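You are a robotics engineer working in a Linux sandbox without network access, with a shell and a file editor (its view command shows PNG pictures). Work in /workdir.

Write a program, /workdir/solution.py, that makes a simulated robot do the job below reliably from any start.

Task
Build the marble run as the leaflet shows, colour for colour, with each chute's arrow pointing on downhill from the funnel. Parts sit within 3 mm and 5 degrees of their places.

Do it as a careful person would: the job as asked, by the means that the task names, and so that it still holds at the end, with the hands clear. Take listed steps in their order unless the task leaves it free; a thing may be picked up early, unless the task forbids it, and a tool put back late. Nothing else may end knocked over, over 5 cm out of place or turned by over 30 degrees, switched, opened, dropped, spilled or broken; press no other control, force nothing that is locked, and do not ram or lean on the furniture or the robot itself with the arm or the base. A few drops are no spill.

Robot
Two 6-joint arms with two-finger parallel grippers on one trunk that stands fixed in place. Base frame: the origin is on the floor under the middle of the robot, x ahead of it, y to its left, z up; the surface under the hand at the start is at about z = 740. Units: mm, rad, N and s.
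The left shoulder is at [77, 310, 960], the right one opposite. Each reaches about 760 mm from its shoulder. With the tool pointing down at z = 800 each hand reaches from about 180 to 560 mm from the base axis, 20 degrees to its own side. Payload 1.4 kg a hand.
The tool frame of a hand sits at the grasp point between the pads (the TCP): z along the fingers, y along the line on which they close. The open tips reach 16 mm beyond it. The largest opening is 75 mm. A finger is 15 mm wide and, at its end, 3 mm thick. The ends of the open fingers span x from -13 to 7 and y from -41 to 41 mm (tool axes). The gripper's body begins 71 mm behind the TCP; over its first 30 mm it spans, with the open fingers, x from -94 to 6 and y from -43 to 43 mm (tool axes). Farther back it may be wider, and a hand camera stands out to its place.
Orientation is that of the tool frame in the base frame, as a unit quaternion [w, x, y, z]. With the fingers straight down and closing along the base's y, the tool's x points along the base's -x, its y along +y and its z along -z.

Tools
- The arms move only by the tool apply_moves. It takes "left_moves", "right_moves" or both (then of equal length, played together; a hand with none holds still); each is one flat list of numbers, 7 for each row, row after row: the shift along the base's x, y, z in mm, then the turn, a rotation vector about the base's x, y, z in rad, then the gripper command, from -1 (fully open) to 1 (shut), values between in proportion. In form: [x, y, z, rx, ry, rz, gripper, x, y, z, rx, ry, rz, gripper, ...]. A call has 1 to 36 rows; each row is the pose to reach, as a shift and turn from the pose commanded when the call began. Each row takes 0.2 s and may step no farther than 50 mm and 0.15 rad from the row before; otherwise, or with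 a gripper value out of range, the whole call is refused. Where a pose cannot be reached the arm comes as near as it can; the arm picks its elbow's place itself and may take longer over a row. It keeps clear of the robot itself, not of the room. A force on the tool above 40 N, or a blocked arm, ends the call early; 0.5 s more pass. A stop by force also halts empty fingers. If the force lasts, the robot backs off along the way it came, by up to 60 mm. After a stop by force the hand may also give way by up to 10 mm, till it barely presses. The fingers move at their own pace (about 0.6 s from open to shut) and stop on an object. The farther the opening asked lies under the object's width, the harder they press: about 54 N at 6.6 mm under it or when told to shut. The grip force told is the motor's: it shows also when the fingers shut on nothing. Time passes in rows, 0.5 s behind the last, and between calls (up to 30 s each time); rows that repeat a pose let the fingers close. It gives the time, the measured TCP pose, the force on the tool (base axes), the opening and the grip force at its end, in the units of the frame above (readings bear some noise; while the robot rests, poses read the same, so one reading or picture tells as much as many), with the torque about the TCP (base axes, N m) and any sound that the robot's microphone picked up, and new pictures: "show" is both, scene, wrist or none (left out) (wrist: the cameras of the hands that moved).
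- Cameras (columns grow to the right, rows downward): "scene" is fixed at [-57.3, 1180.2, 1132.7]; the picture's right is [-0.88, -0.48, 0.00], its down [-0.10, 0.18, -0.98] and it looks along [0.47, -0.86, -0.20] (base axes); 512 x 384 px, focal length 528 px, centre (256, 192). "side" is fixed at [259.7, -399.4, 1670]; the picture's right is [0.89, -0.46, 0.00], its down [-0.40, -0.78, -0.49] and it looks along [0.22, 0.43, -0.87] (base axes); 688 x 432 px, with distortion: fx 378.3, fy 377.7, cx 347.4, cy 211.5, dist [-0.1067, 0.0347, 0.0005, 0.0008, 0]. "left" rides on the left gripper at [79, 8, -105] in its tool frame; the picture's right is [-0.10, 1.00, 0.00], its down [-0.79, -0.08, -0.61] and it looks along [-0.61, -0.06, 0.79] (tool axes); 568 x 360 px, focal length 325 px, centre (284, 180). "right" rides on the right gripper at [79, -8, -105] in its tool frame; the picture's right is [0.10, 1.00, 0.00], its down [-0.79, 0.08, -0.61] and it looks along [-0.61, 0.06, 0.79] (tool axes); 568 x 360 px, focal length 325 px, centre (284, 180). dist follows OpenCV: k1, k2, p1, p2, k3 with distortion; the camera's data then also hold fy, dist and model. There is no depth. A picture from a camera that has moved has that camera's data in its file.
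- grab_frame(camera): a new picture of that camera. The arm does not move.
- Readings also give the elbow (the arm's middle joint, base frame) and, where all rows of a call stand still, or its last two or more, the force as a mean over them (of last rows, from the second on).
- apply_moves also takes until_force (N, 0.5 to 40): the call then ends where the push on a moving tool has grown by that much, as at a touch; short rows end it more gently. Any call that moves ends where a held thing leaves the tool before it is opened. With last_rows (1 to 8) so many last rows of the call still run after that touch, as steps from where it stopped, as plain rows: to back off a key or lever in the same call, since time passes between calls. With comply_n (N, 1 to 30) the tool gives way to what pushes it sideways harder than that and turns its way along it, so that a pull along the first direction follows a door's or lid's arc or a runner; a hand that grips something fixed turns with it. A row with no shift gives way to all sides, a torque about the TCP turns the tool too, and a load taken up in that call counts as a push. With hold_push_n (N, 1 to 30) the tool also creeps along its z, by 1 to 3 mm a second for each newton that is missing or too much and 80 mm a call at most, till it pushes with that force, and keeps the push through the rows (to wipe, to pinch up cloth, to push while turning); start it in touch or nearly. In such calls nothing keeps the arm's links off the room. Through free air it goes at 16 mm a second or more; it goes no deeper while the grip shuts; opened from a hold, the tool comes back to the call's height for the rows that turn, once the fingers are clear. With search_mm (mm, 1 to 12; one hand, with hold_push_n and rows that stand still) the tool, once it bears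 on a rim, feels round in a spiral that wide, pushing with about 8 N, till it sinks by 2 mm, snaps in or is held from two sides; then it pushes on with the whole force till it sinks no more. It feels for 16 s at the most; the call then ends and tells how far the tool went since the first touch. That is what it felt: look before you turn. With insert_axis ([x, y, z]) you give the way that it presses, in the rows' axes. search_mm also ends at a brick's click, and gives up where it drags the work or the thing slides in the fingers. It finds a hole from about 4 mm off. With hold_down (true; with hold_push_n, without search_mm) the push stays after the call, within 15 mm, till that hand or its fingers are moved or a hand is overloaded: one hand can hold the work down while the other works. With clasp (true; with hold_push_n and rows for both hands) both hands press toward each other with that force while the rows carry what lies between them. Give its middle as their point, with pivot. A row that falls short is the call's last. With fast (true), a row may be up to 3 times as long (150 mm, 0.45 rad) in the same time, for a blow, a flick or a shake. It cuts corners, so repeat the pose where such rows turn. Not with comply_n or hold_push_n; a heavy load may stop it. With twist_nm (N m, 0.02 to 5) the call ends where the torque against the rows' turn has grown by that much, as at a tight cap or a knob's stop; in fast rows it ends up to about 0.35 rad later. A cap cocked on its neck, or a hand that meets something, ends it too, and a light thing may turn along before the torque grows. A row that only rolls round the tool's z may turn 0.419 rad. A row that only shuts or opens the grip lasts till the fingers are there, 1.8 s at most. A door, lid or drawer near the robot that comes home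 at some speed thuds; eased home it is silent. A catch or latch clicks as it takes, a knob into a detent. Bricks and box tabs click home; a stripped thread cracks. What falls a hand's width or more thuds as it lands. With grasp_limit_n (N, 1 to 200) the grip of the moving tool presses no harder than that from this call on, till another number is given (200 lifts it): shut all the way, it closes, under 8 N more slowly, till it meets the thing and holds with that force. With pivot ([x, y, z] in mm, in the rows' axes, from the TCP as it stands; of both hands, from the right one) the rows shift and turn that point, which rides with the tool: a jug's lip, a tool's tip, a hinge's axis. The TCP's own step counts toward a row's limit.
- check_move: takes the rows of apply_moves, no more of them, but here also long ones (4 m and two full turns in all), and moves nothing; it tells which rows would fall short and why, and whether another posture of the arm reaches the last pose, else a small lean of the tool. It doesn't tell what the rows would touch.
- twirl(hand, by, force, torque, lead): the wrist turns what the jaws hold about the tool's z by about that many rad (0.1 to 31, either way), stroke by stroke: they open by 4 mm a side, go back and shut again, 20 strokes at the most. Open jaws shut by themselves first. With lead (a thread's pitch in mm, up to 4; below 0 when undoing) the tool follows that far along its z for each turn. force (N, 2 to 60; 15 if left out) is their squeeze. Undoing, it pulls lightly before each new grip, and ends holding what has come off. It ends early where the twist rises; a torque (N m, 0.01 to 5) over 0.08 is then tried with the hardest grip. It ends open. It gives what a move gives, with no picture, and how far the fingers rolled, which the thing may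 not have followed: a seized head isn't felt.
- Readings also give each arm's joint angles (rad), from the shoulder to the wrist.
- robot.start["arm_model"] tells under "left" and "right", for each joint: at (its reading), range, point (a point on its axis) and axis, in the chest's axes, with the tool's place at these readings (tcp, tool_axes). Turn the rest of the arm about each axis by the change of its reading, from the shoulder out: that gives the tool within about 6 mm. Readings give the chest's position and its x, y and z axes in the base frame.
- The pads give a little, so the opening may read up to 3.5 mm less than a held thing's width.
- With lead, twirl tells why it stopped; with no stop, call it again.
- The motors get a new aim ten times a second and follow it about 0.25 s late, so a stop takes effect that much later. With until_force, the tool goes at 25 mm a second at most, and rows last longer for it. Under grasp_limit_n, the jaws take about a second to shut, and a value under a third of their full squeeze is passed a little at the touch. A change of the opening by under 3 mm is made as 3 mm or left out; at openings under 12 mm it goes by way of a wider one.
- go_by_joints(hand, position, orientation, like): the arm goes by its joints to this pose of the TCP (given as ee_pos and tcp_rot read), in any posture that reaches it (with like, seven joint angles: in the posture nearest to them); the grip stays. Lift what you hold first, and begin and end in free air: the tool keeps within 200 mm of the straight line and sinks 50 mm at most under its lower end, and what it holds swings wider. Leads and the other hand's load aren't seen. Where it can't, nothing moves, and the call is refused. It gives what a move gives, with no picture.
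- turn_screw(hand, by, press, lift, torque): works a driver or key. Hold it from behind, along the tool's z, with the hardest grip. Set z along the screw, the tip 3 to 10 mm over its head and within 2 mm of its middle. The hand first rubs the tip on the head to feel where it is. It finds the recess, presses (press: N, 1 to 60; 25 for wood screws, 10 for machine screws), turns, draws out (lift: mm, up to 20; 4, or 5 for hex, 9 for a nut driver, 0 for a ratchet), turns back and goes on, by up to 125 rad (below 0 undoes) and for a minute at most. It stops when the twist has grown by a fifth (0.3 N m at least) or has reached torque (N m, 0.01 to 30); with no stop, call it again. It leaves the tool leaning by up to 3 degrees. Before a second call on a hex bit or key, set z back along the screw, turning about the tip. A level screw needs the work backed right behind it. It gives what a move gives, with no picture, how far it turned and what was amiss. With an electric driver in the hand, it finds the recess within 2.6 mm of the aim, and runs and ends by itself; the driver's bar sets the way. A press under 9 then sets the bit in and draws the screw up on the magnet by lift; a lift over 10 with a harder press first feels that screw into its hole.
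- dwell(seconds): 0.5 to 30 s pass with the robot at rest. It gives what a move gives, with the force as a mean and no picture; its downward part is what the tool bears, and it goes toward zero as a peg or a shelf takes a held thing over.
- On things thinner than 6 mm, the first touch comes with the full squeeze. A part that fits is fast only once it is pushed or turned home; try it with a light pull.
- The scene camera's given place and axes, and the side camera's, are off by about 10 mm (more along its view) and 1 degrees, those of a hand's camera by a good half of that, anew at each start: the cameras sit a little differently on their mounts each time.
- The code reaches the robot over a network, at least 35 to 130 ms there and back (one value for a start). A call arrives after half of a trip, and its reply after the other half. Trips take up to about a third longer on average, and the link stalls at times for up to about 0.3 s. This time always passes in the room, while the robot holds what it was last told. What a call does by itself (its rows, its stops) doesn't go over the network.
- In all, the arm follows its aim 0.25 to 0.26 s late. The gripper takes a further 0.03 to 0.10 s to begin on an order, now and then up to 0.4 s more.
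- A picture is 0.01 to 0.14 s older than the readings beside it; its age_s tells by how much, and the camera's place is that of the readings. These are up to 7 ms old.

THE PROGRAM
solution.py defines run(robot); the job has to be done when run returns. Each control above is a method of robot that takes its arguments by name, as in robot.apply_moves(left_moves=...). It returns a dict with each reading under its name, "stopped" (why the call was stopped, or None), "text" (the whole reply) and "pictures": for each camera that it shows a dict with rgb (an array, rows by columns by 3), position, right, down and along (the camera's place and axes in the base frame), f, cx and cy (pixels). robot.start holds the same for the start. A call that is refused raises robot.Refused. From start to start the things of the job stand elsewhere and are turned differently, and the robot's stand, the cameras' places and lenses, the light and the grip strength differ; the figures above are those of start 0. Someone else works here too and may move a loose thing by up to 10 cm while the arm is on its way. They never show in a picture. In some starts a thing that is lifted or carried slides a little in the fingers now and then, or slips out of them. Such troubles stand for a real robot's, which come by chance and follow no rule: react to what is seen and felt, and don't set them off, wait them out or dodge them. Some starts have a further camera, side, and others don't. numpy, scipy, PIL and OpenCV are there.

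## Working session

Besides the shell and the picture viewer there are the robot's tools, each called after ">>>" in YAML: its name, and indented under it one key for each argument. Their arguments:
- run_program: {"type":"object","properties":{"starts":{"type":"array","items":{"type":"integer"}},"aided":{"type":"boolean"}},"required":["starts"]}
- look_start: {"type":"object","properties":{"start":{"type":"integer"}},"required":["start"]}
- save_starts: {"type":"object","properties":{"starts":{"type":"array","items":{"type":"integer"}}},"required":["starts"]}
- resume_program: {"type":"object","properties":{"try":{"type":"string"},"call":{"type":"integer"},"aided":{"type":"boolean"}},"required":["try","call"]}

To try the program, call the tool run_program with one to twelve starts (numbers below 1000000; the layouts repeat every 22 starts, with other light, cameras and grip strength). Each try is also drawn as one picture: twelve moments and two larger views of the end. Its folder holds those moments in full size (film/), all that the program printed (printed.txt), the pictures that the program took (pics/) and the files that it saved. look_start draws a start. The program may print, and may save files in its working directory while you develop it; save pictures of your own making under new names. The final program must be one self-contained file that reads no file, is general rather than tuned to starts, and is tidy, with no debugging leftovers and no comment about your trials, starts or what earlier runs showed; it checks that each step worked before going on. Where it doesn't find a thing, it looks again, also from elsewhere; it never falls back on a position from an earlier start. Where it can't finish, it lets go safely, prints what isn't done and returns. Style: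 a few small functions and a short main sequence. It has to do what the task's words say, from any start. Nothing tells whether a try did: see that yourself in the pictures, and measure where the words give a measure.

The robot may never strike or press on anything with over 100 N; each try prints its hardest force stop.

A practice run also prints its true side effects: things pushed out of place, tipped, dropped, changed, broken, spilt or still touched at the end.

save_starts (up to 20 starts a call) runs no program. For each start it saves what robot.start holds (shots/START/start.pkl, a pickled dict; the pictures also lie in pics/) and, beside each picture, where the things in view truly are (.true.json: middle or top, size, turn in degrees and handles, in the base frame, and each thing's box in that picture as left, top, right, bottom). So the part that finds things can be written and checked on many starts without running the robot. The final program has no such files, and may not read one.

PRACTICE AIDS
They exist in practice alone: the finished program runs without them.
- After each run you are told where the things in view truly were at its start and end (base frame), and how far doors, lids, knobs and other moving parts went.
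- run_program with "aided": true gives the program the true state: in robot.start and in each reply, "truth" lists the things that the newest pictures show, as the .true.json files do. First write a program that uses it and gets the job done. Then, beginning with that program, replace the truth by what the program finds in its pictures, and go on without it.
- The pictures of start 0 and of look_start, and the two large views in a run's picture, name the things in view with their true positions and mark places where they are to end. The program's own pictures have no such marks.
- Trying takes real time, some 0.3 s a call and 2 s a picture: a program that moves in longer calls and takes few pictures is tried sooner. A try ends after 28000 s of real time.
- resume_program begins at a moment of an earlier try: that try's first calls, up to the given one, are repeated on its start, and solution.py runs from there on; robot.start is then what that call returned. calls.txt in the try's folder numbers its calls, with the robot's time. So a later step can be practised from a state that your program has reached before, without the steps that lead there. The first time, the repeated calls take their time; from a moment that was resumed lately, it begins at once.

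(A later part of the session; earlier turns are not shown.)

```bash
cd /workdir; cat src/c_planning.py
```

```text
# ---------------------------------------------------------------- free room

CELL, ROOMY = 2.5, 40
# How far to either side the arms go at most: a wall may stand beside the table.
WIDTH = 585.0
ROOM_CORNER, ROOM_CELLS = np.array([200.0, -680.0, TABLE - 10]), np.array([280, 544, 136])


def pillars(kind, pose):
    """A thing as pillars that rise from the table: rows of x, y, top and radius."""
    drums = np.array(DRUMS[kind], float)
    level, slant = abs(pose[Z, Z]), norm(pose[:2, Z])
    middle, radius, half = moved(pose, drums[:, :3]), drums[:, 3], drums[:, 4]
    return np.c_[middle[:, :2], middle[:, Z] + half * level + radius * slant,
                 np.hypot(radius, half * slant)]


def pillar_distance(x, y, z, pillar):
    beside, above = np.hypot(x - pillar[0], y - pillar[1]) - pillar[3], z - pillar[2]
    outside = np.hypot(np.maximum(beside, 0), np.maximum(above, 0))
    return outside + np.minimum(np.maximum(beside, above), 0)


class Room:
    """The distance from any point to the table, to the things on it and to the sides."""

    def __init__(self, things):
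        axes = [(ROOM_CORNER[i] + CELL * np.arange(ROOM_CELLS[i])).astype(np.float32) for i in range(3)]
        self.cells = np.empty(ROOM_CELLS, np.int8)
        self.cells[:] = np.minimum(WIDTH - abs(axes[Y]), ROOMY)[:, None]
        for thing in things:
            for pillar in pillars(thing.kind, thing.pose).astype(np.float32):
                reach = pillar[3] + ROOMY
                i, j = (slice(*np.searchsorted(axes[a], pillar[a] + (-reach, reach) * np.ones(2)))
                        for a in (X, Y))
                k = slice(np.searchsorted(axes[Z], pillar[2] + ROOMY))
                distance = pillar_distance(axes[X][i, None, None], axes[Y][j, None], axes[Z][k], pillar)
                self.cells[i, j, k] = np.minimum(self.cells[i, j, k], np.rint(distance))

    def from_things(self, points):
        index = np.clip(np.rint((points - ROOM_CORNER) / CELL).astype(int), 0, ROOM_CELLS - 1)
        return self.cells[index[..., X], index[..., Y], index[..., Z]].min(-1)

    def clearance(self, points):
        return np.minimum(self.from_things(points), points[..., Z].min(-1) - TABLE)


def part_points(kind):
    """Points on the outside of a part."""
    return np.vstack([lathe([(r, z - half), (r, z + half)], x, y)[::8] for x, y, z, r, half in DRUMS[kind]])


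# ---------------------------------------------------------------- grasps and routes

# Where the pads close on each kind: the lines they meet at, the width there, the opening to come
# with, the top of that stretch and, with their costs, the heights the fingertips may come down to.
Hold = namedtuple("Hold", "lines width opening top depths")
HOLDS = {
    "column": Hold([(0, 0)], 35, 54, 58, {24: 0, 36: 0.3, 46: 2, 51: 6, 54: 30}),
    "turret": Hold([(0, 0)], 44, 62, 30, {15: 0, 20: 0.7, 23: 3, 26: 30}),
    "funnel": Hold([(0, -38), (0, 38)], 4, 24, 58, {50.5: 0}),
    "chute": Hold([(-55, 0), (55, 0)], 35, 54, 58, {28: 0, 38: 0.4, 45: 1}),
}
# The heights on its axis at which a part that has fallen over is taken.
WAISTS = {"column": {26: 0, 42: 0, 50: 2}, "turret": {26: 0}, "chute": {47: 0, 53: 3}}
HOVER, MOVE_COST, HOPELESS = 14.0, 8.0, 300.0
EASY_REACH, LONGEST_TOW = 628.0, 40.0
TIP, INWARD = FINGER[1:3].mean(0) * (1, 0, 1), np.array([-0.35, 0, -0.94])

# Ways to hold a part: the tool's poses in the part's frame, their costs and the hold they share.
Grasps = namedtuple("Grasps", "tools costs hold")
Leg = namedtuple("Leg", "cost part arm grasp hold start end place")


def near_edge(points):
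    """Grows from 0 as points come near the edge of the table, or beyond it."""
    return np.maximum(np.maximum(480 - points[..., X], abs(points[..., Y]) - 330), 0) / 50


def grasp_from_above(hold, line, turning, depth):
    x, y, _ = moved(turning, [TIP + INWARD * min(13, 0.6 * (hold.top - depth))])[0]
    return shift((line[X] - x, line[Y] - y, depth - moved(turning, FINGER[1:3])[:, Z].min())) @ turning


def skew_cost(line, heading):
    """A chute is held across its length: else a finger meets the trough or hides the other tube."""
    angle = np.degrees(np.arccos(-np.sign(line[X]) * np.cos(heading)))
    return np.interp(angle, (40, 50, 60, 110, 120, 130), (60, 2, 0, 0, 3, 25))


@lru_cache(None)
def grasps(kind, standing):
    hold = HOLDS[kind]
    headings = np.radians(np.arange(0, 360, 10)) if kind == "chute" else [0.0]
    if standing or kind == "funnel":
        pitches = np.arange(10, 56, 9) if kind == "chute" else np.r_[10:46:7, 48:73:2]
        options = [(grasp_from_above(hold, line, aim(heading, np.radians(pitch)), depth),
                    cost + ((pitch - 30) / 22) ** 2 + (skew_cost(line, heading) if kind == "chute" else 0))
                   for line, heading, pitch in product(hold.lines, headings, pitches)
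                   for depth, cost in hold.depths.items()]
    else:
        headings = [heading for heading in headings if kind != "chute" or abs(np.cos(heading)) < 0.4]
        options = [(shift((*line, waist)) @ aim(heading, pitch) @ shift(-TIP - depth * INWARD), cost + 4 - depth / 2)
                   for line, heading, pitch in product(hold.lines, headings, np.radians(range(-170, 181, 10)))
                   for waist, cost in WAISTS[kind].items() for depth in (8, 4)]
    tools, costs = map(np.array, zip(*options))
    free = clear_of_itself(kind, hold, tools)
    return Grasps(tools[free], costs[free], hold)


def clear_of_itself(kind, hold, tools):
    """Whether the hand touches the part nowhere but where it grips it."""
    mount, free = nominal_mount("left"), np.ones(len(tools), bool)
    hand = np.vstack([hand_points(mount, gap) for gap in (hold.width, hold.opening)])
    x, y, z = np.moveaxis(moved(tools, hand), -1, 0)
    for centre_x, _, centre_z, radius, half in DRUMS[kind]:
        gripped = centre_x * tools[:, X, 3] >= 1500 if kind == "chute" else radius < 23 or hold.width < 5
        distance = pillar_distance(x, y, abs(z - centre_z), (centre_x, 0, half, radius)).min(1)
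        free &= gripped | (distance >= (15 if abs(centre_x) > 50 else 4))
    return free


def tool_costs(arm, tools, opening, room, caution=1):
    """The cost of working with the tool in each of these poses; infinite where it can't."""
    margin, reach = np.minimum(arm.margins(tools), arm.margins(raised(tools, HOVER)))
    usable = margin > 0.04 * caution
    costs, tools = np.full(margin.shape, np.inf), tools[usable]
    q, hand = solve_joints(arm.side, tools), moved(tools, hand_points(arm.mount, opening))
    clearance = np.min([room.from_things(hand), 1.3 * (hand[..., Z].min(-1) - TABLE),
                        room.clearance(forearm_points(arm.side, q)) - 10], 0)
    crowding = np.where(clearance >= 3 * caution, (12 / np.maximum(clearance, 1.0)) ** 2, np.inf)
    sight = moved(tools, np.linspace(arm.mount[:3, 3], (0, 0, 0), 10)[1:7])
    tried = sum((norm(tools[:, :3, 3] - pose[:3, 3], axis=1) < 70) & (tools[:, :3, Z] @ pose[:3, Z] > 0.985)
                for pose in arm.setbacks)
    costs[usable] = (crowding + 6 * (room.from_things(sight) < 4) + 4 * tried + (0.22 / margin[usable]) ** 1.5
                     + np.minimum((0.43 / reach[usable]) ** 4, 60) + (q[:, 4] / 0.6) ** 2
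                     + (q[:, 5] / 1.5) ** 2)
    return costs


class Stop:
    """A pose of a part, with the cost of each arm's holding it there by each grasp."""

    def __init__(self, kind, pose, ways, arms, room, place=None, turns=72):
        yaws = np.zeros(1) if kind == "chute" else np.arange(turns) * 2 * np.pi / turns
        self.pose, self.poses, self.place = pose, pose @ turn(Z, yaws), place
        costs = np.array([tool_costs(arm, self.poses[:, None] @ ways.tools, ways.hold.opening, room)
                          for arm in arms])
        self.costs, self.best = costs.min(1), costs.argmin(1)


class Mover:
    """Finds the ways to carry one part among the other things."""

    def __init__(self, part, arms, things):
        self.part, self.arms = part, arms
        self.room = Room([thing for thing in things if thing is not part])
        self.ways = grasps(part.kind, upright(part.pose))
        if part.carrier in arms:
            self.arms, hold = [part.carrier], part.hold
            self.ways = Grasps(inverse(part.local)[None], np.zeros(1), hold)
        self.start = self.stop(part.pose)
        if part.carrier in arms:
            self.start.costs[:] = 0

    def stop(self, pose, place=None, turns=72):
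        stop = Stop(self.part.kind, pose, self.ways, self.arms, self.room, place, turns)
        if place and self.room.from_things(moved(pose, FEET[place.kind] + (0, 0, SPIGOT + 8))) <= 0:
            stop.costs += np.inf
        return stop

    def leg(self, start, end):
        """The cheapest way to carry the part from one stop to another in one grasp."""
        costs = start.costs + end.costs + self.ways.costs + MOVE_COST + near_edge(end.pose[:3, 3])
        best = arm, grasp = np.unravel_index(np.argmin(costs), costs.shape)
        return Leg(costs[best], self.part, self.arms[arm], self.ways.tools[grasp], self.ways.hold,
                   start.poses[start.best[best]], end.poses[end.best[best]], end.place)

    def spots(self, attitude=np.eye(4), avoid=()):
        """Stops on the open table in front of the robot, clear of the points to avoid."""
        kind, stops = self.part.kind, []
        yaws = np.arange(0, 360, 360 if kind != "chute" and upright(attitude) else 30)
        for yaw in np.radians(yaws):
            poses = (shift(grid(np.arange(430, 611, 30), np.arange(-390, 421, 30), (0,)))
                     @ turn(Z, yaw) @ on_table(kind, attitude @ shift((0, 0, -29))))
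            points = moved(poses, part_points(kind))
            free = (self.room.from_things(points) >= 22) & (points[..., X].min(-1) > 385)
            for point in avoid:
                free &= norm(points[..., :2] - point[:2], axis=-1).min(-1) > 25
            chosen = poses[free][::free.sum() // (80 if len(yaws) == 1 else 16) + 1]
            stops += [self.stop(pose, None, 24) for pose in chosen]
        return stops

    def lying_spots(self, avoid=()):
        """Stops on the open table for the part on its side: on the one that is lower now."""
        sides = FALLEN[self.part.kind][:2 if self.part.kind == "chute" else 1]
        return self.spots(max(sides, key=lambda side: side[Z, :3] @ self.part.pose[Z, :3]), avoid)

    def best(self, routes):
        return min(routes, key=total, default=[self.leg(self.start, self.start)._replace(cost=np.inf)])

    def aside(self, avoid=()):
        """The cheapest legs that stand the part on the open table, turning it lying if need be."""
        spots = self.spots(avoid=avoid)
        legs = self.best([self.leg(self.start, spot)] for spot in spots)
        if upright(self.part.pose) or total(legs) < 4 * MOVE_COST:
            return legs
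        return self.best([legs] + [[self.leg(self.start, middle), self.leg(middle, spot)]
                                   for middle in self.lying_spots(avoid) for spot in spots[::4]])

    def route(self, goal, place, perches=()):
        """The cheapest legs to a place, by way of the table or of another place if need be."""
        if not upright(self.part.pose):
            return self.aside()
        end = self.stop(goal, place)
        legs = [self.leg(self.start, end)]
        if total(legs) < 2.6 * MOVE_COST or np.isinf([self.start.costs.min(), end.costs.min()]).any():
            return legs
        middles = self.spots() + [self.stop(*perch) for perch in perches]
        return self.best([legs] + [[self.leg(self.start, middle), self.leg(middle, end)]
                                   for middle in middles])


def total(legs):
    return min(sum(leg.cost for leg in legs), HOPELESS)


def taken_up(leg):
    """Points of the room that the hand and the part take up at both ends of a leg."""
    hand = moved(leg.grasp, hand_points(leg.arm.mount, leg.hold.opening))
    return np.vstack([moved(leg.start, hand), moved(leg.end, np.vstack([hand, part_points(leg.part.kind)]))])


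def strain(base):
    """How far the farthest tower stands from the shoulder nearer to it."""
    towers = moved(base, [(*at, 0) for at in SOCKETS.values()])[:, :2]
    return np.min([norm(towers - shoulder(side)[:2], axis=1) for side in SIDES], 0).max()


def towed(base, hitch, pull):
    """The base's pose when one tower is pulled along: the opposite one trails behind it."""
    before = 2 * (hitch - base[:3, 3])
    angle = np.angle(complex(*(before + pull)[:2]) / complex(*before[:2]))
    return shift(hitch + pull * (1, 1, 0)) @ turn(Z, angle) @ shift(-hitch) @ base


class Planner:
    """Chooses the next leg."""

    def __init__(self, world):
        self.world, self.arms = world, world.arms

    def open_places(self):
        """The places still empty in the first step of the leaflet that isn't finished."""
        empty = ([place for place in step if not self.world.seated(place)] for step in LEAFLET)
        return next((places for places in empty if places), [])

    def route(self, part, place, things):
        perches = [(self.world.goal(other), other) for other in self.open_places()
                   if other[:2] == place[:2] and other != place]
        return Mover(part, self.arms, things).route(self.world.goal(place), place, perches)

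    def cost_later(self, part):
        """What it will cost to bring a part to the last place of its kind, when the run has grown."""
        world = self.world
        last = world.empty_places(part.colour, part.kind)[-1]
        before, after = PLACES[:PLACES.index(last)], PLACES[PLACES.index(last):]
        things = [world.base] + [Thing(*place[:2], world.goal(place)) for place in before]
        things += [thing for thing in world.loose()
                   if any(place[:2] == (thing.colour, thing.kind) != last[:2] for place in after)]
        return total(Mover(part, self.arms, things).route(world.goal(last), last))

    def make_way(self, part, place, cost):
        """Legs that take a loose thing out of the way of a part, if that is worth it."""
        loose = [thing for thing in self.world.loose() if thing is not part]
        ideal = self.route(part, place, [thing for thing in self.world.things if thing not in loose])
        if total(ideal) > cost - 3 * MOVE_COST:
            return None
        needed = taken_up(ideal[0])
        blockers = sorted(loose, key=lambda thing: Room([thing]).from_things(needed))
        for thing in blockers[:3]:
            if Room([thing]).from_things(needed) < 10:
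                legs = Mover(thing, self.arms, self.world.things).aside(needed[needed[:, Z] < TABLE + 80])
                if total(legs) + total(ideal) < cost:
                    return legs
        return None

    def legs_for(self, place):
        """The way to fill a place, with the part that would suffer most from being left for later."""
        step = next(step for step in LEAFLET if place in step)
        parts = [part for part in self.world.parts(*place[:2])
                 if part.place is None or part.place in step[step.index(place):]]
        options = []
        for part in parts:
            legs = self.route(part, place, self.world.things)
            cost = total(legs) + (MOVE_COST if part.place else 0)
            if cost > 4.5 * MOVE_COST and (way := self.make_way(part, place, cost)):
                legs, cost = way, total(way) + 3 * MOVE_COST
            if total(legs) < HOPELESS:
                spare = len(parts) > 1 and len(self.world.empty_places(*place[:2])) > 1
                later = self.cost_later(part) if spare and not part.place else 2 * MOVE_COST
                options.append((cost - 0.9 * later, legs))
        return min(options, key=lambda option: option[0], default=(0, None))[1]

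    def next_leg(self):
        routes = (self.legs_for(place) for place in self.open_places())
        return next((legs[0] for legs in routes if legs), None)

    def towing(self):
        """A leg that pulls a far base a little nearer by a column that has nothing on it."""
        things, base, options = self.world.things, self.world.base.pose, []
        heights = Counter(tower for thing in things if thing.place for tower in thing.place.towers)
        handles = [thing for thing in things if thing.place and heights[thing.place.towers[0]] == 1]
        room = Room(self.world.loose())
        for part in handles if strain(base) > EASY_REACH else ():
            mover = Mover(part, self.arms, things)
            leg = mover.leg(mover.start, mover.start)
            for pull in grid(range(-60, 1, 10), range(-40, 41, 10), (0,)):
                poses = np.array([towed(base, leg.start[:3, 3], share * pull) for share in (0.5, 1)])
                gain, end = strain(base) - strain(poses[-1]), shift(pull) @ leg.start
                if gain > 15 and near(poses[-1], base, LONGEST_TOW, 0.25):
                    cost = leg.cost + tool_costs(leg.arm, (end @ leg.grasp)[None], leg.hold.opening, mover.room)[0]
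                    if cost < HOPELESS and room.from_things(moved(poses, PLATE)).min() >= 12:
                        options.append(leg._replace(cost=cost + 0.1 * norm(pull) - gain, end=end))
        return min(options, key=lambda leg: leg.cost, default=None)

    def way_out(self, part):
        """A leg that gets rid of a held part: upright to the table if it can, else as it may."""
        mover = Mover(part, self.arms, self.world.things)
        stops = [mover.stop(self.world.goal(place), place) for place in self.open_places()
                 if place[:2] == (part.colour, part.kind)]
        stops += mover.spots() + mover.lying_spots()
        legs = (mover.leg(mover.start, stop) for stop in stops)
        return mover.best([leg._replace(cost=leg.cost + norm((leg.end - part.pose)[:3, 3]) / 100
                                        + 30 * bool(leg.place) + 60 * (not upright(leg.end)))]
                          for leg in legs)[0]


# ---------------------------------------------------------------- ways through the air

def between(first, last):
    count = int(abs(last - first).max() / 0.025) + 2
    return np.linspace(first, last, count)


def climb(arm, pose, height, retreat):
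    """Joint angles for rising from a pose, as upright as the reach allows, then drawing in."""
    bend = min(bend_of(arm.joints_for(pose)), 0.45)
    poses = shift(np.linspace((0, 0, 0), (0, 0, height), int(height / 8) + 1)) @ pose
    inward = (shoulder(arm.side) - pose[:3, 3]) * (1, 1, 0)
    drawn = shift(np.linspace((0, 0, 0), retreat * inward / norm(inward), retreat // 10 + 1))
    return arm.joints_for(np.concatenate([poses, drawn @ poses[-1]]), bend)


def clearances(arm, path, points, room):
    poses = arm.pose_at(path)
    return np.minimum(room.clearance(moved(poses, points)),
                      room.clearance(forearm_points(arm.side, solve_joints(arm.side, poses))))


def toil(arm, path, points, room, loaded):
    """The length of a path, each stretch counting the more the closer it passes by something."""
    poses = arm.pose_at(path)
    steps = norm(np.diff(poses[:, :3, 3], axis=0), axis=1) + 60 * norm(np.diff(path, axis=0), axis=1)
    low = moved(poses, points)[..., Z].min(-1) < TABLE + 72
    close = (ROOMY / np.clip(clearances(arm, path, points, room), 0.5, ROOMY)) ** 3
    return steps @ (1 + 6 * low + close + 3 * loaded * near_edge(poses[:, :3, 3]))[1:]


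def way(arm, goal, points, room, loaded):
    """The joint angles on the best way to a pose: up, across and down."""
    ends, paths = (arm.pose, goal), []
    lowest = min(pose[Z, 3] for pose in ends)
    for lift, *retreats in product((0, 20, 40, 65, 95, 130, 170, 220, 280, 340), (0, 80), (0, 80)):
        up, down = (climb(arm, pose, max(lowest + lift - pose[Z, 3], 0), retreat)
                    for pose, retreat in zip(ends, retreats))
        paths.append(np.vstack([up, between(up[-1], down[-1]), down[::-1]]))
    return min(paths, key=lambda path: toil(arm, path, points, room, loaded))
```

```bash
cd /workdir; cat src/d_arm.py src/e_main.py
```

```text
# ---------------------------------------------------------------- moving an arm

SHOULDER, WRIST = 1, 3
# How far the joints' readings may be off.
JOINT_ERROR = np.radians([0.6, 0.6, 0.6, 3.3, 1.2, 2.6])
# How far each joint trails its command going up and going down, and how that grows with the reach.
LAGS = np.array([[5.2, 5, 6.5, 11, 7, 5.5], [5.2, 4, 11, 11, 7, 5.5]]) / 1000
LAGS_BY_REACH = np.outer([18e-6, 30e-6], np.eye(6)[SHOULDER])
# The least step that each joint takes, and the step not worth taking.
LEAST_STEP, STILL = np.array([[4, 6, 6, 5, 5, 5], [2, 4, 4, 3, 3, 3]]) / 1000


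class Trouble(Exception):
    """A step did not go as planned."""


class Arm:
    """One arm: its readings, the estimate of their error (a shift, and an angle for each joint)
    and its motions."""

    carrier = None

    def __init__(self, robot, side):
        self.robot, self.side = robot, side
        self.mount, self.calibrated, self.located, self.parked = nominal_mount(side), False, False, False
        self.error, self.change = np.zeros(9), np.zeros(9)
        self.read(robot.start)
        self.command = self.last_look = self.reading
        self.grip, self.setbacks = -1.0, []

    def read(self, reply):
        """Takes the joint readings, refined by the finer reading of the tool's position."""
        s, self.angles = SIDES[self.side], reply[f"{self.side}_joint angles"]
        q = np.delete(self.angles, 2) - np.pi / 2 * np.array([0, 0, 1, 1, 1, 0])
        q = q * (-s, 1, 1, 1, s, s)
        position = tool_pose(self.side, q)[:3, 3]
        rows = jacobian(self.side, q, position)[:3]
        missing = reply[f"{self.side}_ee_pos"] - position
        self.reading = q + rows.T @ np.linalg.solve(rows @ rows.T + 1e4 * np.eye(3), missing)
        self.gap = reply[f"{self.side}_finger_gap"]
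        self.correct(0)

    def correct(self, change):
        self.error = self.error + change
        self.pose = self.pose_at(self.reading)

    def pose_at(self, q):
        return shift(self.error[:3]) @ tool_pose(self.side, q + self.error[3:])

    def readings_at(self, pose, least_bend=LEAST_BEND):
        return solve_joints(self.side, shift(-self.error[:3]) @ pose, least_bend) - self.error[3:]

    def joints_for(self, pose, least_bend=LEAST_BEND):
        """The readings at which the hand has a pose, or comes nearest without locking the elbow."""
        slack = bend_of(self.reading) ** 2 - bend_of(solve_joints(self.side, self.pose)) ** 2
        least_bend = max(least_bend, 0.15 + 0.8 * np.clip(slack, 0, 0.4))
        return np.clip(self.readings_at(pose, least_bend), LIMITS[0] + 0.02, LIMITS[1] - 0.02)

    def margins(self, pose):
        """How far all joints stay from their limits, and how far the elbow from being straight."""
        real, read = solve_joints(self.side, pose), self.readings_at(pose)
        lost = 1.8 * np.maximum(bend_of(real) ** 2 - bend_of(read) ** 2, 0)
        reach = np.minimum(bend_of(real) - lost, bend_of(read)) - LEAST_BEND
        return np.min([leeway(real), leeway(read), reach], 0), reach

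    def jacobian(self, point):
        return jacobian(self.side, self.reading + self.error[3:], point - self.error[:3])

    def motion(self):
        """The twist about the origin that each element of a correction gives the hand."""
        return np.hstack([np.eye(6, 3), self.jacobian(np.zeros(3))])

    def spread(self, q, level, turns):
        """The covariance of errors that shift the hand, or turn the joints about its place at q."""
        rows = jacobian(self.side, q, tool_pose(self.side, q)[:3, 3])[:3]
        modes = np.block([[level * np.eye(3), -rows * turns], [np.zeros((6, 3)), np.diag(turns)]])
        return modes @ modes.T

    def first_spread(self):
        usual = solve_joints(self.side, stance(self.side, 0, 400, 850, 0.1))
        return self.spread(usual, 3, JOINT_ERROR)

    def drift(self):
        """The covariance by which the error may have changed since the last picture."""
        both, self.last_look = np.array([self.last_look, self.reading]), self.reading
        travel = norm(both[1] - both[0])
        level = 0.3 + 2 * min(travel, 0.8) + 3 * np.ptp(stretch(both))
        play = np.diag(np.r_[0, 0, 0, 1, 2, 1, 0, 0, 0] * 0.0015 * min(50 * travel, 1)) ** 2
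        return play + self.spread(self.reading, level, np.full(6, 0.001 + 0.004 * min(travel, 1)))

    def anchor(self):
        """Makes the pose that is read the commanded one."""
        pose, self.command = tool_pose(self.side, self.reading), self.reading
        quaternion = np.roll(Rotation.from_matrix(pose[:3, :3]).as_quat(), 1)
        self.read(self.robot.go_by_joints(hand=self.side, position=pose[:3, 3].tolist(),
                                          orientation=quaternion.tolist(), like=list(self.angles)))

    def send(self, commands, **options):
        """Commands a row for each set of joint angles, and returns the reply."""
        commands = short_steps(self.side, np.vstack([self.command, np.clip(commands, *LIMITS)]))
        for rows in np.split(commands, range(34, len(commands), 34)):
            origin = tool_pose(self.side, self.command)
            moves = [(*difference(pose, origin), self.grip) for pose in tool_pose(self.side, rows)]
            options[f"{self.side}_moves"] = np.ravel(moves).tolist()
            reply = self.robot.apply_moves(**options)
            self.read(reply)
            self.command = rows[-1]
            if reply["stopped"]:
                self.anchor()
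                raise Trouble(reply["stopped"])
        return reply

    def picture(self):
        return self.send([self.command], show="wrist")["pictures"][self.side]["rgb"]

    def open(self, gap):
        self.grip = 1 - 2 * gap / 75
        self.send([self.command] * 3)

    def follow(self, path):
        """Runs through joint angles, each joint commanded ahead by what its friction holds back."""
        start, rows, self.parked = self.reading, [], False
        moving, way = abs(path - start).max(0) > STILL, np.zeros(6)
        for step, q in zip(np.diff(np.vstack([start, path]), axis=0), path):
            way = np.where(moving & (abs(step) > 4e-4), np.sign(step), way)
            reach = norm((tool_pose(self.side, q)[:3, 3] - shoulder(self.side))[:2])
            up, down = LAGS + reach * LAGS_BY_REACH
            rows.append(q + (up - down) / 2 + way * (up + down) / 2)
        self.send(rows)

    def run(self, path, pace):
        """Follows a path at so many mm a row, easing in and out, and slower where it stretches."""
        path = np.vstack([self.reading, path])
        steps = norm(np.diff(tool_pose(self.side, path)[:, :3, 3], axis=0), axis=1)
        done = np.cumsum(steps) - steps / 2
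        pace = np.minimum(pace, np.sqrt(9 + 8 * np.minimum(done, steps.sum() - done)))
        rows = np.max([steps / pace, norm(np.diff(path, axis=0), axis=1) / 0.09,
                       11 * abs(np.diff(stretch(path)))], 0)
        times = np.r_[0, np.cumsum(rows + 1e-6)]
        ticks = np.linspace(0, times[-1], int(times[-1]) + 2)[1:]
        self.follow(np.transpose([np.interp(ticks, times, angles) for angles in path.T]))

    def line(self, *poses, pace=8):
        """Moves the hand in straight lines through the poses."""
        path, start = [], self.pose
        for pose in poses:
            change = difference(pose, start)
            for share in np.linspace(0, 1, int(norm(change[:3]) / 3) + 3)[1:]:
                path.append(twist(share * change * (0, 0, 0, 1, 1, 1)) @ start)
                path[-1][:3, 3] = start[:3, 3] + share * change[:3]
            start = pose
        self.run(self.joints_for(np.array(path)), pace)

    def misses(self, goal, points, weights):
        """How far points of the tool frame are from their goals, and how the joints move them."""
        here = moved(self.pose, points)
        rows = np.vstack([self.jacobian(point)[:3] for point in here]) * weights.reshape(-1, 1)
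        return ((moved(goal, points) - here) * weights).ravel(), rows

    def nudge(self, error, rows):
        """Lessens an error by a step of as few joints as will do. Tells whether one would."""
        options = []
        for chosen in map(np.array, product((0, 1), repeat=6)):
            some = rows * chosen
            step = np.linalg.solve(some.T @ some + 400 * np.eye(6), some.T @ error)
            step = np.sign(step.round(6)) * np.maximum(abs(step), LEAST_STEP)
            scatter = norm(some * 0.4 * LEAST_STEP)
            options.append((np.hypot(norm(error - rows @ step), scatter), step))
        step = min(options, key=lambda option: option[0])[1]
        if step.any():
            self.follow(self.reading + np.array([step, step]))
        return step.any()

    def dip(self, point, depth):
        """Lowers a point by the shoulder alone, so that no other joint's friction comes in."""
        angle = -depth / self.jacobian(point)[Z, SHOULDER]
        self.run([self.reading + angle * np.eye(6)[SHOULDER]], 3)


def short_steps(side, path):
    """The joint angles after the first, with more between them where a row would be too long."""
    poses = tool_pose(side, path)
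    steps = np.array([difference(*pair) for pair in zip(poses[1:], poses)])
    counts = np.maximum(norm(steps[:, :3], axis=1) / 46, norm(steps[:, 3:], axis=1) / 0.135)
    return np.vstack([np.linspace(first, last, int(count) + 2)[1:]
                      for first, last, count in zip(path, path[1:], counts)])


def stretch(q):
    """Grows as the elbow straightens, and with it the arm's give, which takes time to settle."""
    return 1 / (bend_of(q) + 0.1)


def stance(side, heading, reach, height, pitch):
    """A pose of the hand by the arm's heading inward, its reach, its height and its pitch."""
    heading = -SIDES[side] * heading
    x, y, _ = shoulder(side)
    position = x + reach * np.cos(heading), y + reach * np.sin(heading), height
    return shift(position) @ aim(heading, pitch)


# ---------------------------------------------------------------- building

# Poses to look from: the arm's heading inward, its reach, the height and the pitch of the hand.
OVERVIEWS = [(0.6, 400, 1010, 0.09), (0, 290, 1030, 0.09)]
FURTHER_VIEWS = [(0.3, 420, 1010, 0.3), (0.85, 330, 1030, 0), (-0.3, 380, 1000, 0.1),
                 (0.3, 300, 1000, -0.25), (0.15, 450, 980, 0.2), (0.6, 420, 1050, 0.4)]
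INSPECTION, PARKING = (0.45, 400, 990, 0.55), (-0.5, 280, 1000, 0.1)
# How far beyond a hole to aim, try by try. The camera tells distance worst, and a foot that bears
# on a rim slides outward; a socket gives way less than a tower does.
AIMS, SOCKET_AIM = (-1.0, -2.4, 1.0, -3.8, 2.8), -1.5
ATTEMPTS, FAILURES_IN_A_ROW = 50, 7


def tips_height(pose):
    return moved(pose, both_fingers(FINGER[1:3], 50))[:, Z].min()


def top_of(part):
    return pillars(part.kind, part.pose)[:, Z].max()


def reachable(arm, tool, height):
    """The pose tool(height), or as much lower as the arm's reach asks."""
    heights = np.r_[np.arange(height, HOVER, -2), min(height, HOVER)]
    return tool(next((h for h in heights if arm.margins(tool(h))[0] > 0.06), heights[-1]))


class Builder:
    """Carries the parts to their places, looking before and after each step."""

    def __init__(self, robot):
        self.robot, self.arms = robot, [Arm(robot, side) for side in SIDES]
        self.world = World(self.arms)
        self.planner, self.base_pulled = Planner(self.world), False

    def look(self, arm):
        self.world.update(View(arm, arm.picture()))

    def load(self, arm):
        return next((thing for thing in self.world.things if thing.carrier is arm), None)

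    def room(self, *without):
        return Room([thing for thing in self.world.things
                     if thing.carrier not in self.arms and thing not in without])

    def travel(self, arm, goal):
        """Takes the hand and its load to a pose through the air, the other arm out of the way."""
        for other in self.arms:
            if other is not arm and not other.parked:
                self.park(other)
        self.fly(arm, goal)

    def fly(self, arm, goal):
        points, load, room = hand_points(arm.mount, arm.gap), self.load(arm), self.room()
        if load is not None:
            points = np.vstack([points, moved(load.local, part_points(load.kind))])
        path = way(arm, goal, points, room, load is not None)
        arm.run(path, np.clip(clearances(arm, path, points, room), 8, 32))

    def park(self, arm):
        self.fly(arm, stance(arm.side, *PARKING))
        arm.parked = True

    def rise(self, arm, level):
        """Lifts the fingertips above a level, or as far as the arm reaches."""
        start, height = arm.pose, level + 6 - tips_height(arm.pose)
        if height > 0:
            arm.line(reachable(arm, lambda lift: raised(start, lift), height))

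    def look_from(self, arm, view):
        self.travel(arm, stance(arm.side, *view))
        if arm.grip < 1:
            arm.open(0)
        self.look(arm)

    def survey(self):
        """Takes a look at the whole table; at first also at how each camera sits on its hand."""
        for arm in self.arms:
            arm.anchor()
        for arm in self.arms:
            arm.open(0)
            self.travel(arm, stance(arm.side, *OVERVIEWS[0]))
            rgb, start = arm.picture(), self.robot.start
            if not arm.calibrated:
                first = start[f"{arm.side}_finger_gap"], start["pictures"][arm.side]["rgb"]
                arm.mount, arm.calibrated = find_mount(arm.side, [first, (arm.gap, rgb)]), True
            self.world.update(View(arm, rgb))
            self.look_from(arm, OVERVIEWS[1])

    def search(self):
        """Looks from one place after another till the base and all the parts are found."""
        arms = sorted(self.arms, key=lambda arm: arm.parked)
        for views, arm in product((FURTHER_VIEWS[:2] + OVERVIEWS, FURTHER_VIEWS[2:]), arms):
            for view in views:
                if self.world.complete() and all(arm.located for arm in arms):
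                    return
                self.look_from(arm, view)
            self.world.lost.update(STOCK)
        if self.world.base is None:
            raise Trouble("the base is not to be seen")

    def approach(self, leg, tool, height):
        """Comes to tool(height), and looks first from where the hand and its load have room to be off."""
        arm, loaded = leg.arm, leg.part.carrier is leg.arm
        if not loaded:
            arm.open(leg.hold.opening)
        points = hand_points(arm.mount, arm.gap)
        for _ in range(4):
            lift, room = 0, self.room()
            if not near(arm.pose, tool(height), 75, 0.15) or norm((arm.pose - tool(0))[:2, 3]) > 15:
                lifts = range(30 if loaded and leg.part.kind == "chute" else 0, 61, 10)
                lift = next((lift for lift in lifts if room.clearance(moved(tool(height + lift), points)) >= 12), 0)
            self.travel(arm, reachable(arm, tool, height + lift))
            self.look(arm)
            if tool_costs(arm, tool(0)[None], leg.hold.opening, self.room(leg.part), 0)[0] == np.inf:
                raise Trouble(f"there is no room for the hand at the {leg.part}")
            if near(arm.pose, reachable(arm, tool, height), 14, 0.15):
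                return
        raise Trouble(f"the hand does not get to the {leg.part}")

    def home_in(self, arm, misses, tolerance):
        """Looks and corrects till misses(), the errors and how the joints change them, is small."""
        for _ in range(4):
            self.look(arm)
            if norm(misses()[0]) < 1.3 * tolerance:
                return
            for nudges in range(4):
                if norm(misses()[0]) < tolerance or not arm.nudge(*misses()):
                    break
            if not nudges:
                return

    def seize(self, leg):
        """Closes the fingers on a part. Returns the point of it that lies between the pads."""
        arm, part, hold, world, perch = leg.arm, leg.part, leg.hold, self.world, leg.part.place
        pads = moved(leg.grasp, [TIP + 8 * INWARD])[0]
        grip = (*min(hold.lines, key=lambda line: norm(line - pads[:2])), pads[Z])

        def tool(height=0.0):
            pose = turned_like(part.kind, part.pose, leg.start)
            if part not in world.things or part.place != perch or not near(pose, leg.start, 14, 0.2):
                raise Trouble(f"the {part} is not where it was")
            return raised(pose @ leg.grasp, height)

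        depth, count = top_of(part) - tips_height(tool()), len(world.things)
        depth = min(depth, 16) if part.kind == "turret" and upright(part.pose) else depth
        self.approach(leg, tool, depth + 18)
        if part.seen < world.pictures:
            arm.line(tool(depth + 6))
            self.look(arm)
        if part.seen < world.pictures:
            world.forget(part)
        if len(world.things) < count:
            raise Trouble("a part is not where it was")
        arm.line(tool(depth + 6), tool(1))
        points, weights = moved(inverse(leg.grasp), [grip]), np.array([[1, 1, 0.6]])
        self.home_in(arm, lambda: arm.misses(tool(), points, weights), 1.4)
        if not near(arm.pose, tool(), 4.5, 0.12):
            raise Trouble(f"the hand does not get to the {part}")
        arm.open(0)
        if abs(arm.gap - hold.width) > 3.5:
            arm.open(hold.opening)
            raise Trouble(f"the fingers did not close on the {part}")
        return grip

    def pick(self, leg):
        """Grips a part and lifts it clear."""
        self.world.take(leg.part, leg.arm, leg.hold, self.seize(leg))
        leg.arm.line(raised(leg.arm.pose, HOVER + 4))
        self.look(leg.arm)

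    def tow(self, leg):
        """Pulls the base along by a column that stands in it, and watches it follow."""
        arm, base = leg.arm, self.world.base
        self.seize(leg)
        start, self.base_pulled = arm.pose, True
        for pull in np.linspace(0, leg.end - leg.start, 4)[1:, :3, 3]:
            before = arm.pose
            arm.line(shift(pull) @ start, pace=5)
            self.world.put(base, towed(base.pose, leg.part.pose[:3, 3], (arm.pose - before)[:3, 3]), RESTING)
            self.look(arm)
        self.release(leg)

    def release(self, leg):
        """Opens the fingers, looks how the part stands and rises from it."""
        top = top_of(leg.part)
        leg.arm.open(leg.hold.opening)
        self.look(leg.arm)
        self.rise(leg.arm, top)

    def tool_for(self, leg, goal):
        """The hand's pose by the height of the held part above goal()."""
        kind, model = leg.part.kind, inverse(leg.grasp)

        def tool(height):
            held = turned_like(kind, leg.part.local, model)
            return raised(turned_like(kind, goal(), leg.end), height) @ inverse(held)
        return tool

    def set_down(self, leg):
        """Stands the held part on the table."""
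        tool, leg.part.rim = self.tool_for(leg, lambda: leg.end), TABLE
        self.approach(leg, tool, 22)
        for depth in (1, 4):
            leg.arm.line(tool(-depth), pace=5)
            self.look(leg.arm)
            if leg.arm.pose[Z, 3] < tool(2)[Z, 3]:
                return

    def plug_in(self, leg):
        """Lines the held part up over its place and lowers it in, aiming anew where it sticks."""
        arm, part = leg.arm, leg.part
        tool = self.tool_for(leg, lambda: self.world.goal(leg.place))
        self.approach(leg, tool, SPIGOT + 22)
        part.rim = leg.end[Z, 3] + SPIGOT
        for beyond in AIMS:
            self.enter(arm, part, tool, beyond + (0 if leg.place.storey else SOCKET_AIM))
            arm.line(shift(tool(-1.5)[:3, 3] - arm.pose[:3, 3]) @ arm.pose, pace=4)
            self.look(arm)
            feet = moved(inverse(self.world.goal(leg.place)) @ part.pose, FEET[part.kind])
            if feet[:, Z].max() < 5:
                return
            arm.line(reachable(arm, lambda lift: raised(arm.pose, lift), 16))
        raise Trouble(f"the {part} does not go down")

    def enter(self, arm, part, tool, beyond):
        """Brings the feet onto the arc on which the shoulder alone takes them into their holes."""
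        feet = FEET[part.kind]
        weights = np.repeat([(1, 1, 0.7), (0.2, 0.2, 0)], len(feet), 0) / np.sqrt(len(feet))
        outward = (arm.pose[:3, 3] - shoulder(arm.side)) * (1, 1, 0)
        aimed = shift(beyond * unit(outward))

        def misses():
            points = moved(part.local, np.vstack([feet, feet + (0, 0, 50)]))
            error, rows = arm.misses(aimed @ tool(SPIGOT - 0.5), points, weights)
            arc = rows[:, SHOULDER] / norm(rows[:, SHOULDER])
            return error - arc * (arc @ error), rows - np.outer(arc, arc @ rows)

        slope = arm.jacobian(part.pose[:3, 3])[:3, SHOULDER]
        arm.line(shift(7 * slope / slope[Z]) @ aimed @ tool(SPIGOT))
        self.home_in(arm, misses, 0.75)
        arm.dip(part.pose[:3, 3], arm.pose[Z, 3] - tool(SPIGOT - 4)[Z, 3])

    def deliver(self, leg):
        """Puts the held part down at the end of a leg."""
        if leg.place:
            self.plug_in(leg)
        else:
            self.set_down(leg)
        self.world.let_go(leg.part, leg.place)
        self.release(leg)

    def carry(self, leg):
        """Moves a part. The pose in which that fails is noted, for another one to be tried."""
        try:
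            self.pick(leg)
            self.deliver(leg)
        except Trouble:
            leg.arm.setbacks.append(leg.arm.pose)
            raise

    def free_hands(self):
        """After trouble: puts down what a hand still holds, and lifts the hand clear."""
        for arm in self.arms:
            part = self.load(arm)
            if part is not None and arm.gap < part.hold.width / 2:
                self.world.forget(part)
            elif part is not None:
                self.deliver(self.planner.way_out(part))
            elif not arm.parked:
                if arm.grip == 1 and arm.gap > 2:
                    arm.open(min(arm.gap + 20, 75))
                self.rise(arm, TABLE + 70)

    def inspect(self):
        """Looks at the finished run with both cameras. Tells whether all is still in place."""
        for arm in sorted(self.arms, key=lambda arm: arm.parked):
            self.look_from(arm, INSPECTION)
        return not self.planner.open_places()

    def advance(self):
        """Takes the next step. A far base is pulled nearer before the first chute covers its columns."""
        planner = self.planner
        due = planner.open_places() == LEAFLET[2] and not self.base_pulled
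        if due and (leg := planner.towing()):
            self.tow(leg)
        elif leg := planner.next_leg():
            self.carry(leg)
        elif leg := planner.towing():
            self.tow(leg)
        else:
            raise Trouble("no part can be brought to its place")

    def build(self):
        failures = 0
        for _ in range(ATTEMPTS):
            try:
                if failures:
                    self.free_hands()
                if failures > 1 or not all(arm.calibrated for arm in self.arms):
                    self.survey()
                self.search()
                if not self.planner.open_places() and self.inspect():
                    return
                self.advance()
                failures = 0
            except (Trouble, self.robot.Refused) as trouble:
                print("Trouble:", trouble)
                failures += 1
                if failures == FAILURES_IN_A_ROW:
                    return

    def withdraw(self):
        """Leaves the hands empty, open and clear of the table."""
        for _ in range(3):
            with suppress(Trouble, self.robot.Refused):
                if any(arm.grip == 1 and arm.gap > 2 or self.load(arm) for arm in self.arms):
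                    self.free_hands()
                for arm in self.arms:
                    self.park(arm)
                break
        for arm in self.arms:
            with suppress(Trouble, self.robot.Refused):
                arm.open(75)


def run(robot):
    builder = Builder(robot)
    builder.build()
    builder.withdraw()
    for place in PLACES:
        if not builder.world.seated(place):
            print(f"Not done: the {place.colour} {place.kind} on the {' and '.join(place.towers)} tower")
```

```bash
cd /workdir; cat dev/wrap.py; cat dev/tr.py; cat dev/rt.py; cat dev/mk.sh
```

```text
# ================= development wrapper
import os, pickle, time, traceback
np.set_printoptions(precision=1, suppress=True, linewidth=220)
LOG = []; EV = open('ev.txt', 'w') if not globals().get('OFFLINE') else __import__('sys').stdout
def ev(*a): print(*a, file=EV, flush=True)
class Rec:
    def __init__(s, robot):
        s.r = robot; s.start = robot.start; s.Refused = robot.Refused; s.n = 0; s.keep('start', {}, robot.start)
    def keep(s, name, kw, o):
        s.last = o; c = dict(o)
        if 'pictures' in c: c['pictures'] = {k: dict(v, rgb=cv2.imencode('.png', v['rgb'])[1]) for k, v in c['pictures'].items() if k in SIDES}
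        LOG.append((name, kw, c))
    def __getattr__(s, name):
        def call(**kw):
            o = getattr(s.r, name)(**kw); s.n += 1; s.keep(name, kw, o)
            extra = [l for l in o['text'].split('\n') if l and not l.startswith(('time', 'left_', 'right_', 'chest', 'left joints', 'right joints'))]
            extra = [l for l in extra if 'picture' not in l and '.png' not in l]
            if extra or o['stopped']: ev('   ! call', s.n, o['stopped'], extra)
            return o
        return call
def overlay(view, things, text):
    view.draw(things); im = (255 * view.light[:, :, ::-1] ** (1 / 2.2)).astype(np.uint8).copy()
    for t in things:
        o = view.outline(t); d, f = view.edges(o, 3)
        for p, ok in zip(o.pixels, f & (abs(d) < 1.6)): im[int(np.clip(p[1] + .5, 0, 359)), int(np.clip(p[0] + .5, 0, 567))] = (255, 255, 0) if ok else (0, 0, 255)
    im = np.ascontiguousarray(im[::-1, ::-1]); cv2.putText(im, text, (3, 14), 0, .5, (255, 255, 255)); return im
def brief(t): return '%s(%d,%d,%d%s)' % (t, *t.pose[:3, 3], '' if t.pose[2, 2] > .998 else ' tilt%d' % np.degrees(np.arccos(t.pose[2, 2])))
def truth_of(w, t):
    T = [u for u in w.arms[0].robot.last.get('truth', []) if u['name'] == str(t) or (t.kind == 'base' and 'base' in u['name'])]
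    return min(T, key=lambda u: norm(u['centre'] - moved(t.pose, [(0, 0, 29)])[0])) if T else None
_update = World.update
def update(w, view):
    a = view.arm; p0 = a.pose.copy(); before = {t: (t.pose.copy(), brief(t), t.place) for t in w.things}; t0 = time.process_time(); _update(w, view); dt = time.process_time() - t0
    d = difference(a.pose, p0); view.draw(w.things); M = [(t, view.match(t)) for t in w.things]
    notes = ['+' + brief(t) for t in w.things if t not in before] + ['-' + v[1] for t, v in before.items() if t not in w.things]
    notes += ['~%s>%s' % (before[t][1], brief(t)) for t in w.things if t in before and t.carrier is not a and (norm(t.pose[:3, 3] - before[t][0][:3, 3]) > 4 or t.place != before[t][2] or (t.kind == 'chute' and t.pose[:3, 0] @ before[t][0][:3, 0] < .99))]
    notes += ['?%s a%d v%.2f f%.2f s%.2f' % (t, m.area, m.share, m.fill, m.support) for t, m in M if judged(m) and m.support < .6]
    for t, m in M:
        if t.carrier is a:
            c = difference(t.local, inverse(p0) @ before[t][0]) if t in before else np.zeros(6)
            notes.append('held s%.2f chg %.1fmm %.1fdeg' % (m.support, norm(c[:3]), np.degrees(norm(c[3:5] if t.kind != 'chute' else c[3:]))))
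            u, b = truth_of(w, t), truth_of(w, w.base)
            if u and b and u['tilt'] < 10:
                B = shift((*b['centre'][:2], 740)) @ turn(Z, np.radians(b['yaw'])); e = moved(inverse(w.base.pose) @ t.pose, [(0, 0, 28 if t.kind in ('turret',) else 29)])[0] - moved(inverse(B), [u['centre']])[0]
                notes.append('viserr %s' % e)
    ev('  look %d (call %d) %s %.1fs corr %s %.1fdeg' % (w.pictures, a.robot.n, a.side[0], dt, d[:3], np.degrees(norm(d[3:]))), *notes)
    if not globals().get('OFFLINE'): cv2.imwrite('v%03d.jpg' % w.pictures, overlay(view, w.things, '%d %s' % (w.pictures, a.side)))
    elif 'IMS' in globals(): IMS[w.pictures] = overlay(view, w.things, '%d %s' % (w.pictures, a.side))
World.update = update
CTL = []
_follow = Arm.follow
def follow(a, path):
    q0, c0 = a.reading, a.command; _follow(a, path); CTL.append(dict(side=a.side, q0=q0, c0=c0, path=path, c=a.command, q=a.reading, call=a.robot.n))
    ev('    move %d rows %s err %s bend %.2f' % (len(path), a.pose_at(path[-1])[:3, 3] - a.pose_at(q0)[:3, 3], a.pose[:3, 3] - a.pose_at(path[-1])[:3, 3], bend_of(a.reading)))
Arm.follow = follow
def traced(cls, name, say):
    f = getattr(cls, name)
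    def g(s, *a, **k):
        r = f(s, *a, **k); say(s, r, *a, **k); return r
    setattr(cls, name, g)
EVENTS = []
_take, _let_go = World.take, World.let_go
def take(w, part, arm, hold, grip): ev('   arrow %.0f' % part.arrow) if part.kind == 'chute' else 0; EVENTS.append(('take', arm.robot.n, arm.side, str(part), part.pose, grip[:2])); _take(w, part, arm, hold, grip)
def let_go(w, part, place): EVENTS.append(('let_go', part.carrier.robot.n, part.carrier.side, place and tuple(place))); _let_go(w, part, place)
World.take, World.let_go = take, let_go
traced(World, 'forget', lambda w, r, t: t.carrier in w.arms and EVENTS.append(('forget', t.carrier.robot.n, t.carrier.side)))
traced(World, 'update', lambda w, r, v: EVENTS.append(('look', v.arm.robot.n, v.arm.side, v.arm.mount, next((t.rim for t in w.things if t.carrier is v.arm),740))))
def say_plan(p, leg, *a):
    if leg is None: return
    T = leg.start @ leg.grasp; E = leg.end @ leg.grasp; rb = leg.arm.robot
    ev('PLAN t%.0f call %d' % (rb.last['time'], rb.n), brief(leg.part), leg.arm.side, 'cost %.0f pitch %d z %d' % (leg.cost, np.degrees(np.arccos(-leg.grasp[2, 2])), leg.grasp[2, 3]), 'to', leg.end[:3, 3], leg.place and leg.place[2:], 'margins %.2f %.2f' % (leg.arm.margins(T)[0], leg.arm.margins(E)[0]))
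traced(Planner, 'next_leg', say_plan)
traced(Planner, 'way_out', say_plan)
traced(Planner, 'towing', say_plan)
traced(Builder, 'tow', lambda b, r, leg: ev('   TOWED', brief(b.world.base), 'yaw %.0f strain %.0f' % (np.degrees(np.arctan2(*b.world.base.pose[[1, 0], 0])), strain(b.world.base.pose))))
traced(Builder, 'home_in', lambda b, r, arm, misses, tol: ev('   homed %.1f' % norm(misses()[0]), misses()[0][:6]))
traced(Builder, 'pick', lambda b, r, leg: ev('   picked gap', leg.arm.gap))
def say_carry(b, r, leg):
    part, place = leg.part, leg.place
    ev('   CARRIED', brief(part), 'seated' if part.place else 'NOT SEATED' if place else 'staged', (inverse(b.world.base.pose @ seat(place)) @ part.pose)[:3, 3] if place else '')
traced(Builder, 'deliver', say_carry)
traced(Builder, 'survey', lambda b, r: ev('errors', *[np.r_[a.error[:3], np.degrees(a.error[3:])] for a in b.arms], len(b.world.things)))
_tinit = Trouble.__init__
def tinit(s, *a): ev('TROUBLE', *a); _tinit(s, *a)
Trouble.__init__ = tinit
_free = Builder.free_hands
def free_hands(b):
    b.troubles = getattr(b, 'troubles', 0) + 1
    if b.troubles > int(globals().get('MAXT', 6)): raise SystemError('too many troubles')
    return _free(b)
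Builder.free_hands = free_hands
_run = run
def run(robot):
    r = Rec(robot); t0 = time.time()
    try: _run(r)
    except Exception: ev(traceback.format_exc()); print(traceback.format_exc()[-600:])
    finally:
        print('calls', r.n, 'robot time', r.last.get('time'), 'real %.0f cpu %.0f' % (time.time() - t0, time.process_time()))
        if not globals().get('OFFLINE'): pickle.dump(LOG, open('log.pkl', 'wb')); pickle.dump(CTL, open('ctl.pkl', 'wb')); pickle.dump(EVENTS, open('events.pkl', 'wb'))
"""tr.py run name socket calls...: true place of a part against a socket of the base."""
import sys,pickle,numpy as np
np.set_printoptions(precision=1,suppress=True,linewidth=200)
L=pickle.load(open(sys.argv[1]+'/log.pkl','rb')); name=sys.argv[2]; S={"red": (-55, 55), "blue": (55, 55), "yellow": (55, -55), "green": (-55, -55)}[sys.argv[3]]
for c in range(int(sys.argv[4]),int(sys.argv[5])):
    n,k,o=L[c]
    if not o.get('pictures'): continue
    T=o.get('truth',[]); b=[t for t in T if 'base' in t['name']]
    if not b: print(c,'no base'); continue
    b=b[0]; y=np.radians(b['yaw']); R=np.array([[np.cos(y),-np.sin(y)],[np.sin(y),np.cos(y)]]); s=np.r_[b['centre'][:2]+R@S,740+49]
    u=min([t for t in T if t['name']==name],key=lambda t:np.linalg.norm(t['centre']-s),default=None)
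    print(c,'base',b['centre'],b['yaw'],u and (np.array(u['centre'])-s,u['tilt']),o['left_wrist_force'],o['right_wrist_force'])
print(u)
"""rt.py runs...: legs with more than one try at the hole, staged legs, slips and forgotten parts."""
import sys,re
for r in sys.argv[1:]:
    out=[]; plan=None; n=0; legs=0; first=None; look=0
    for l in open(r+'/ev.txt'):
        if l.startswith('PLAN'): plan=re.search(r'call \d+ (\w+ \w+)\S*.*? (left|right) cost (\d+) pitch (\d+)',l); n=-99; pl=re.search(r"\(\((.*)\), (\d)\)",l)
        elif l.startswith('  look'):
            look=int(l.split()[1]); m=re.search(r'held s(\S+) chg (\S+)mm (\S+)deg',l)
            if m and (float(m[2])>4 or float(m[3])>5): out.append('slip@%d(%s,%s)'%(look,m[2],m[3]))
            if n==0 and 'viserr' in l: first=l.split('viserr')[1].strip()
        elif 'picked' in l: n=0
        elif 'homed' in l: n+=1
        elif 'CARRIED' in l:
            legs+=1
            if n>1 or 'seated' not in l: out.append('%s%s/%s/p%s@%d:%s'%(plan[1],pl[2] if pl else '',plan[2][0],plan[4],look,'staged' if 'staged' in l else '%dx %s%s'%(n,first,' NOT' if 'NOT' in l else '')))
        elif l.startswith('TROUBLE'): out.append('T@%d:%s'%(look,l[8:50].strip()))
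    print(r[5:],legs,'; '.join(out))
#!/bin/sh
cd /workdir && cat src/*.py dev/wrap.py > solution.py && python -m py_compile solution.py && (python -m pyflakes solution.py 2>/dev/null | head)
```

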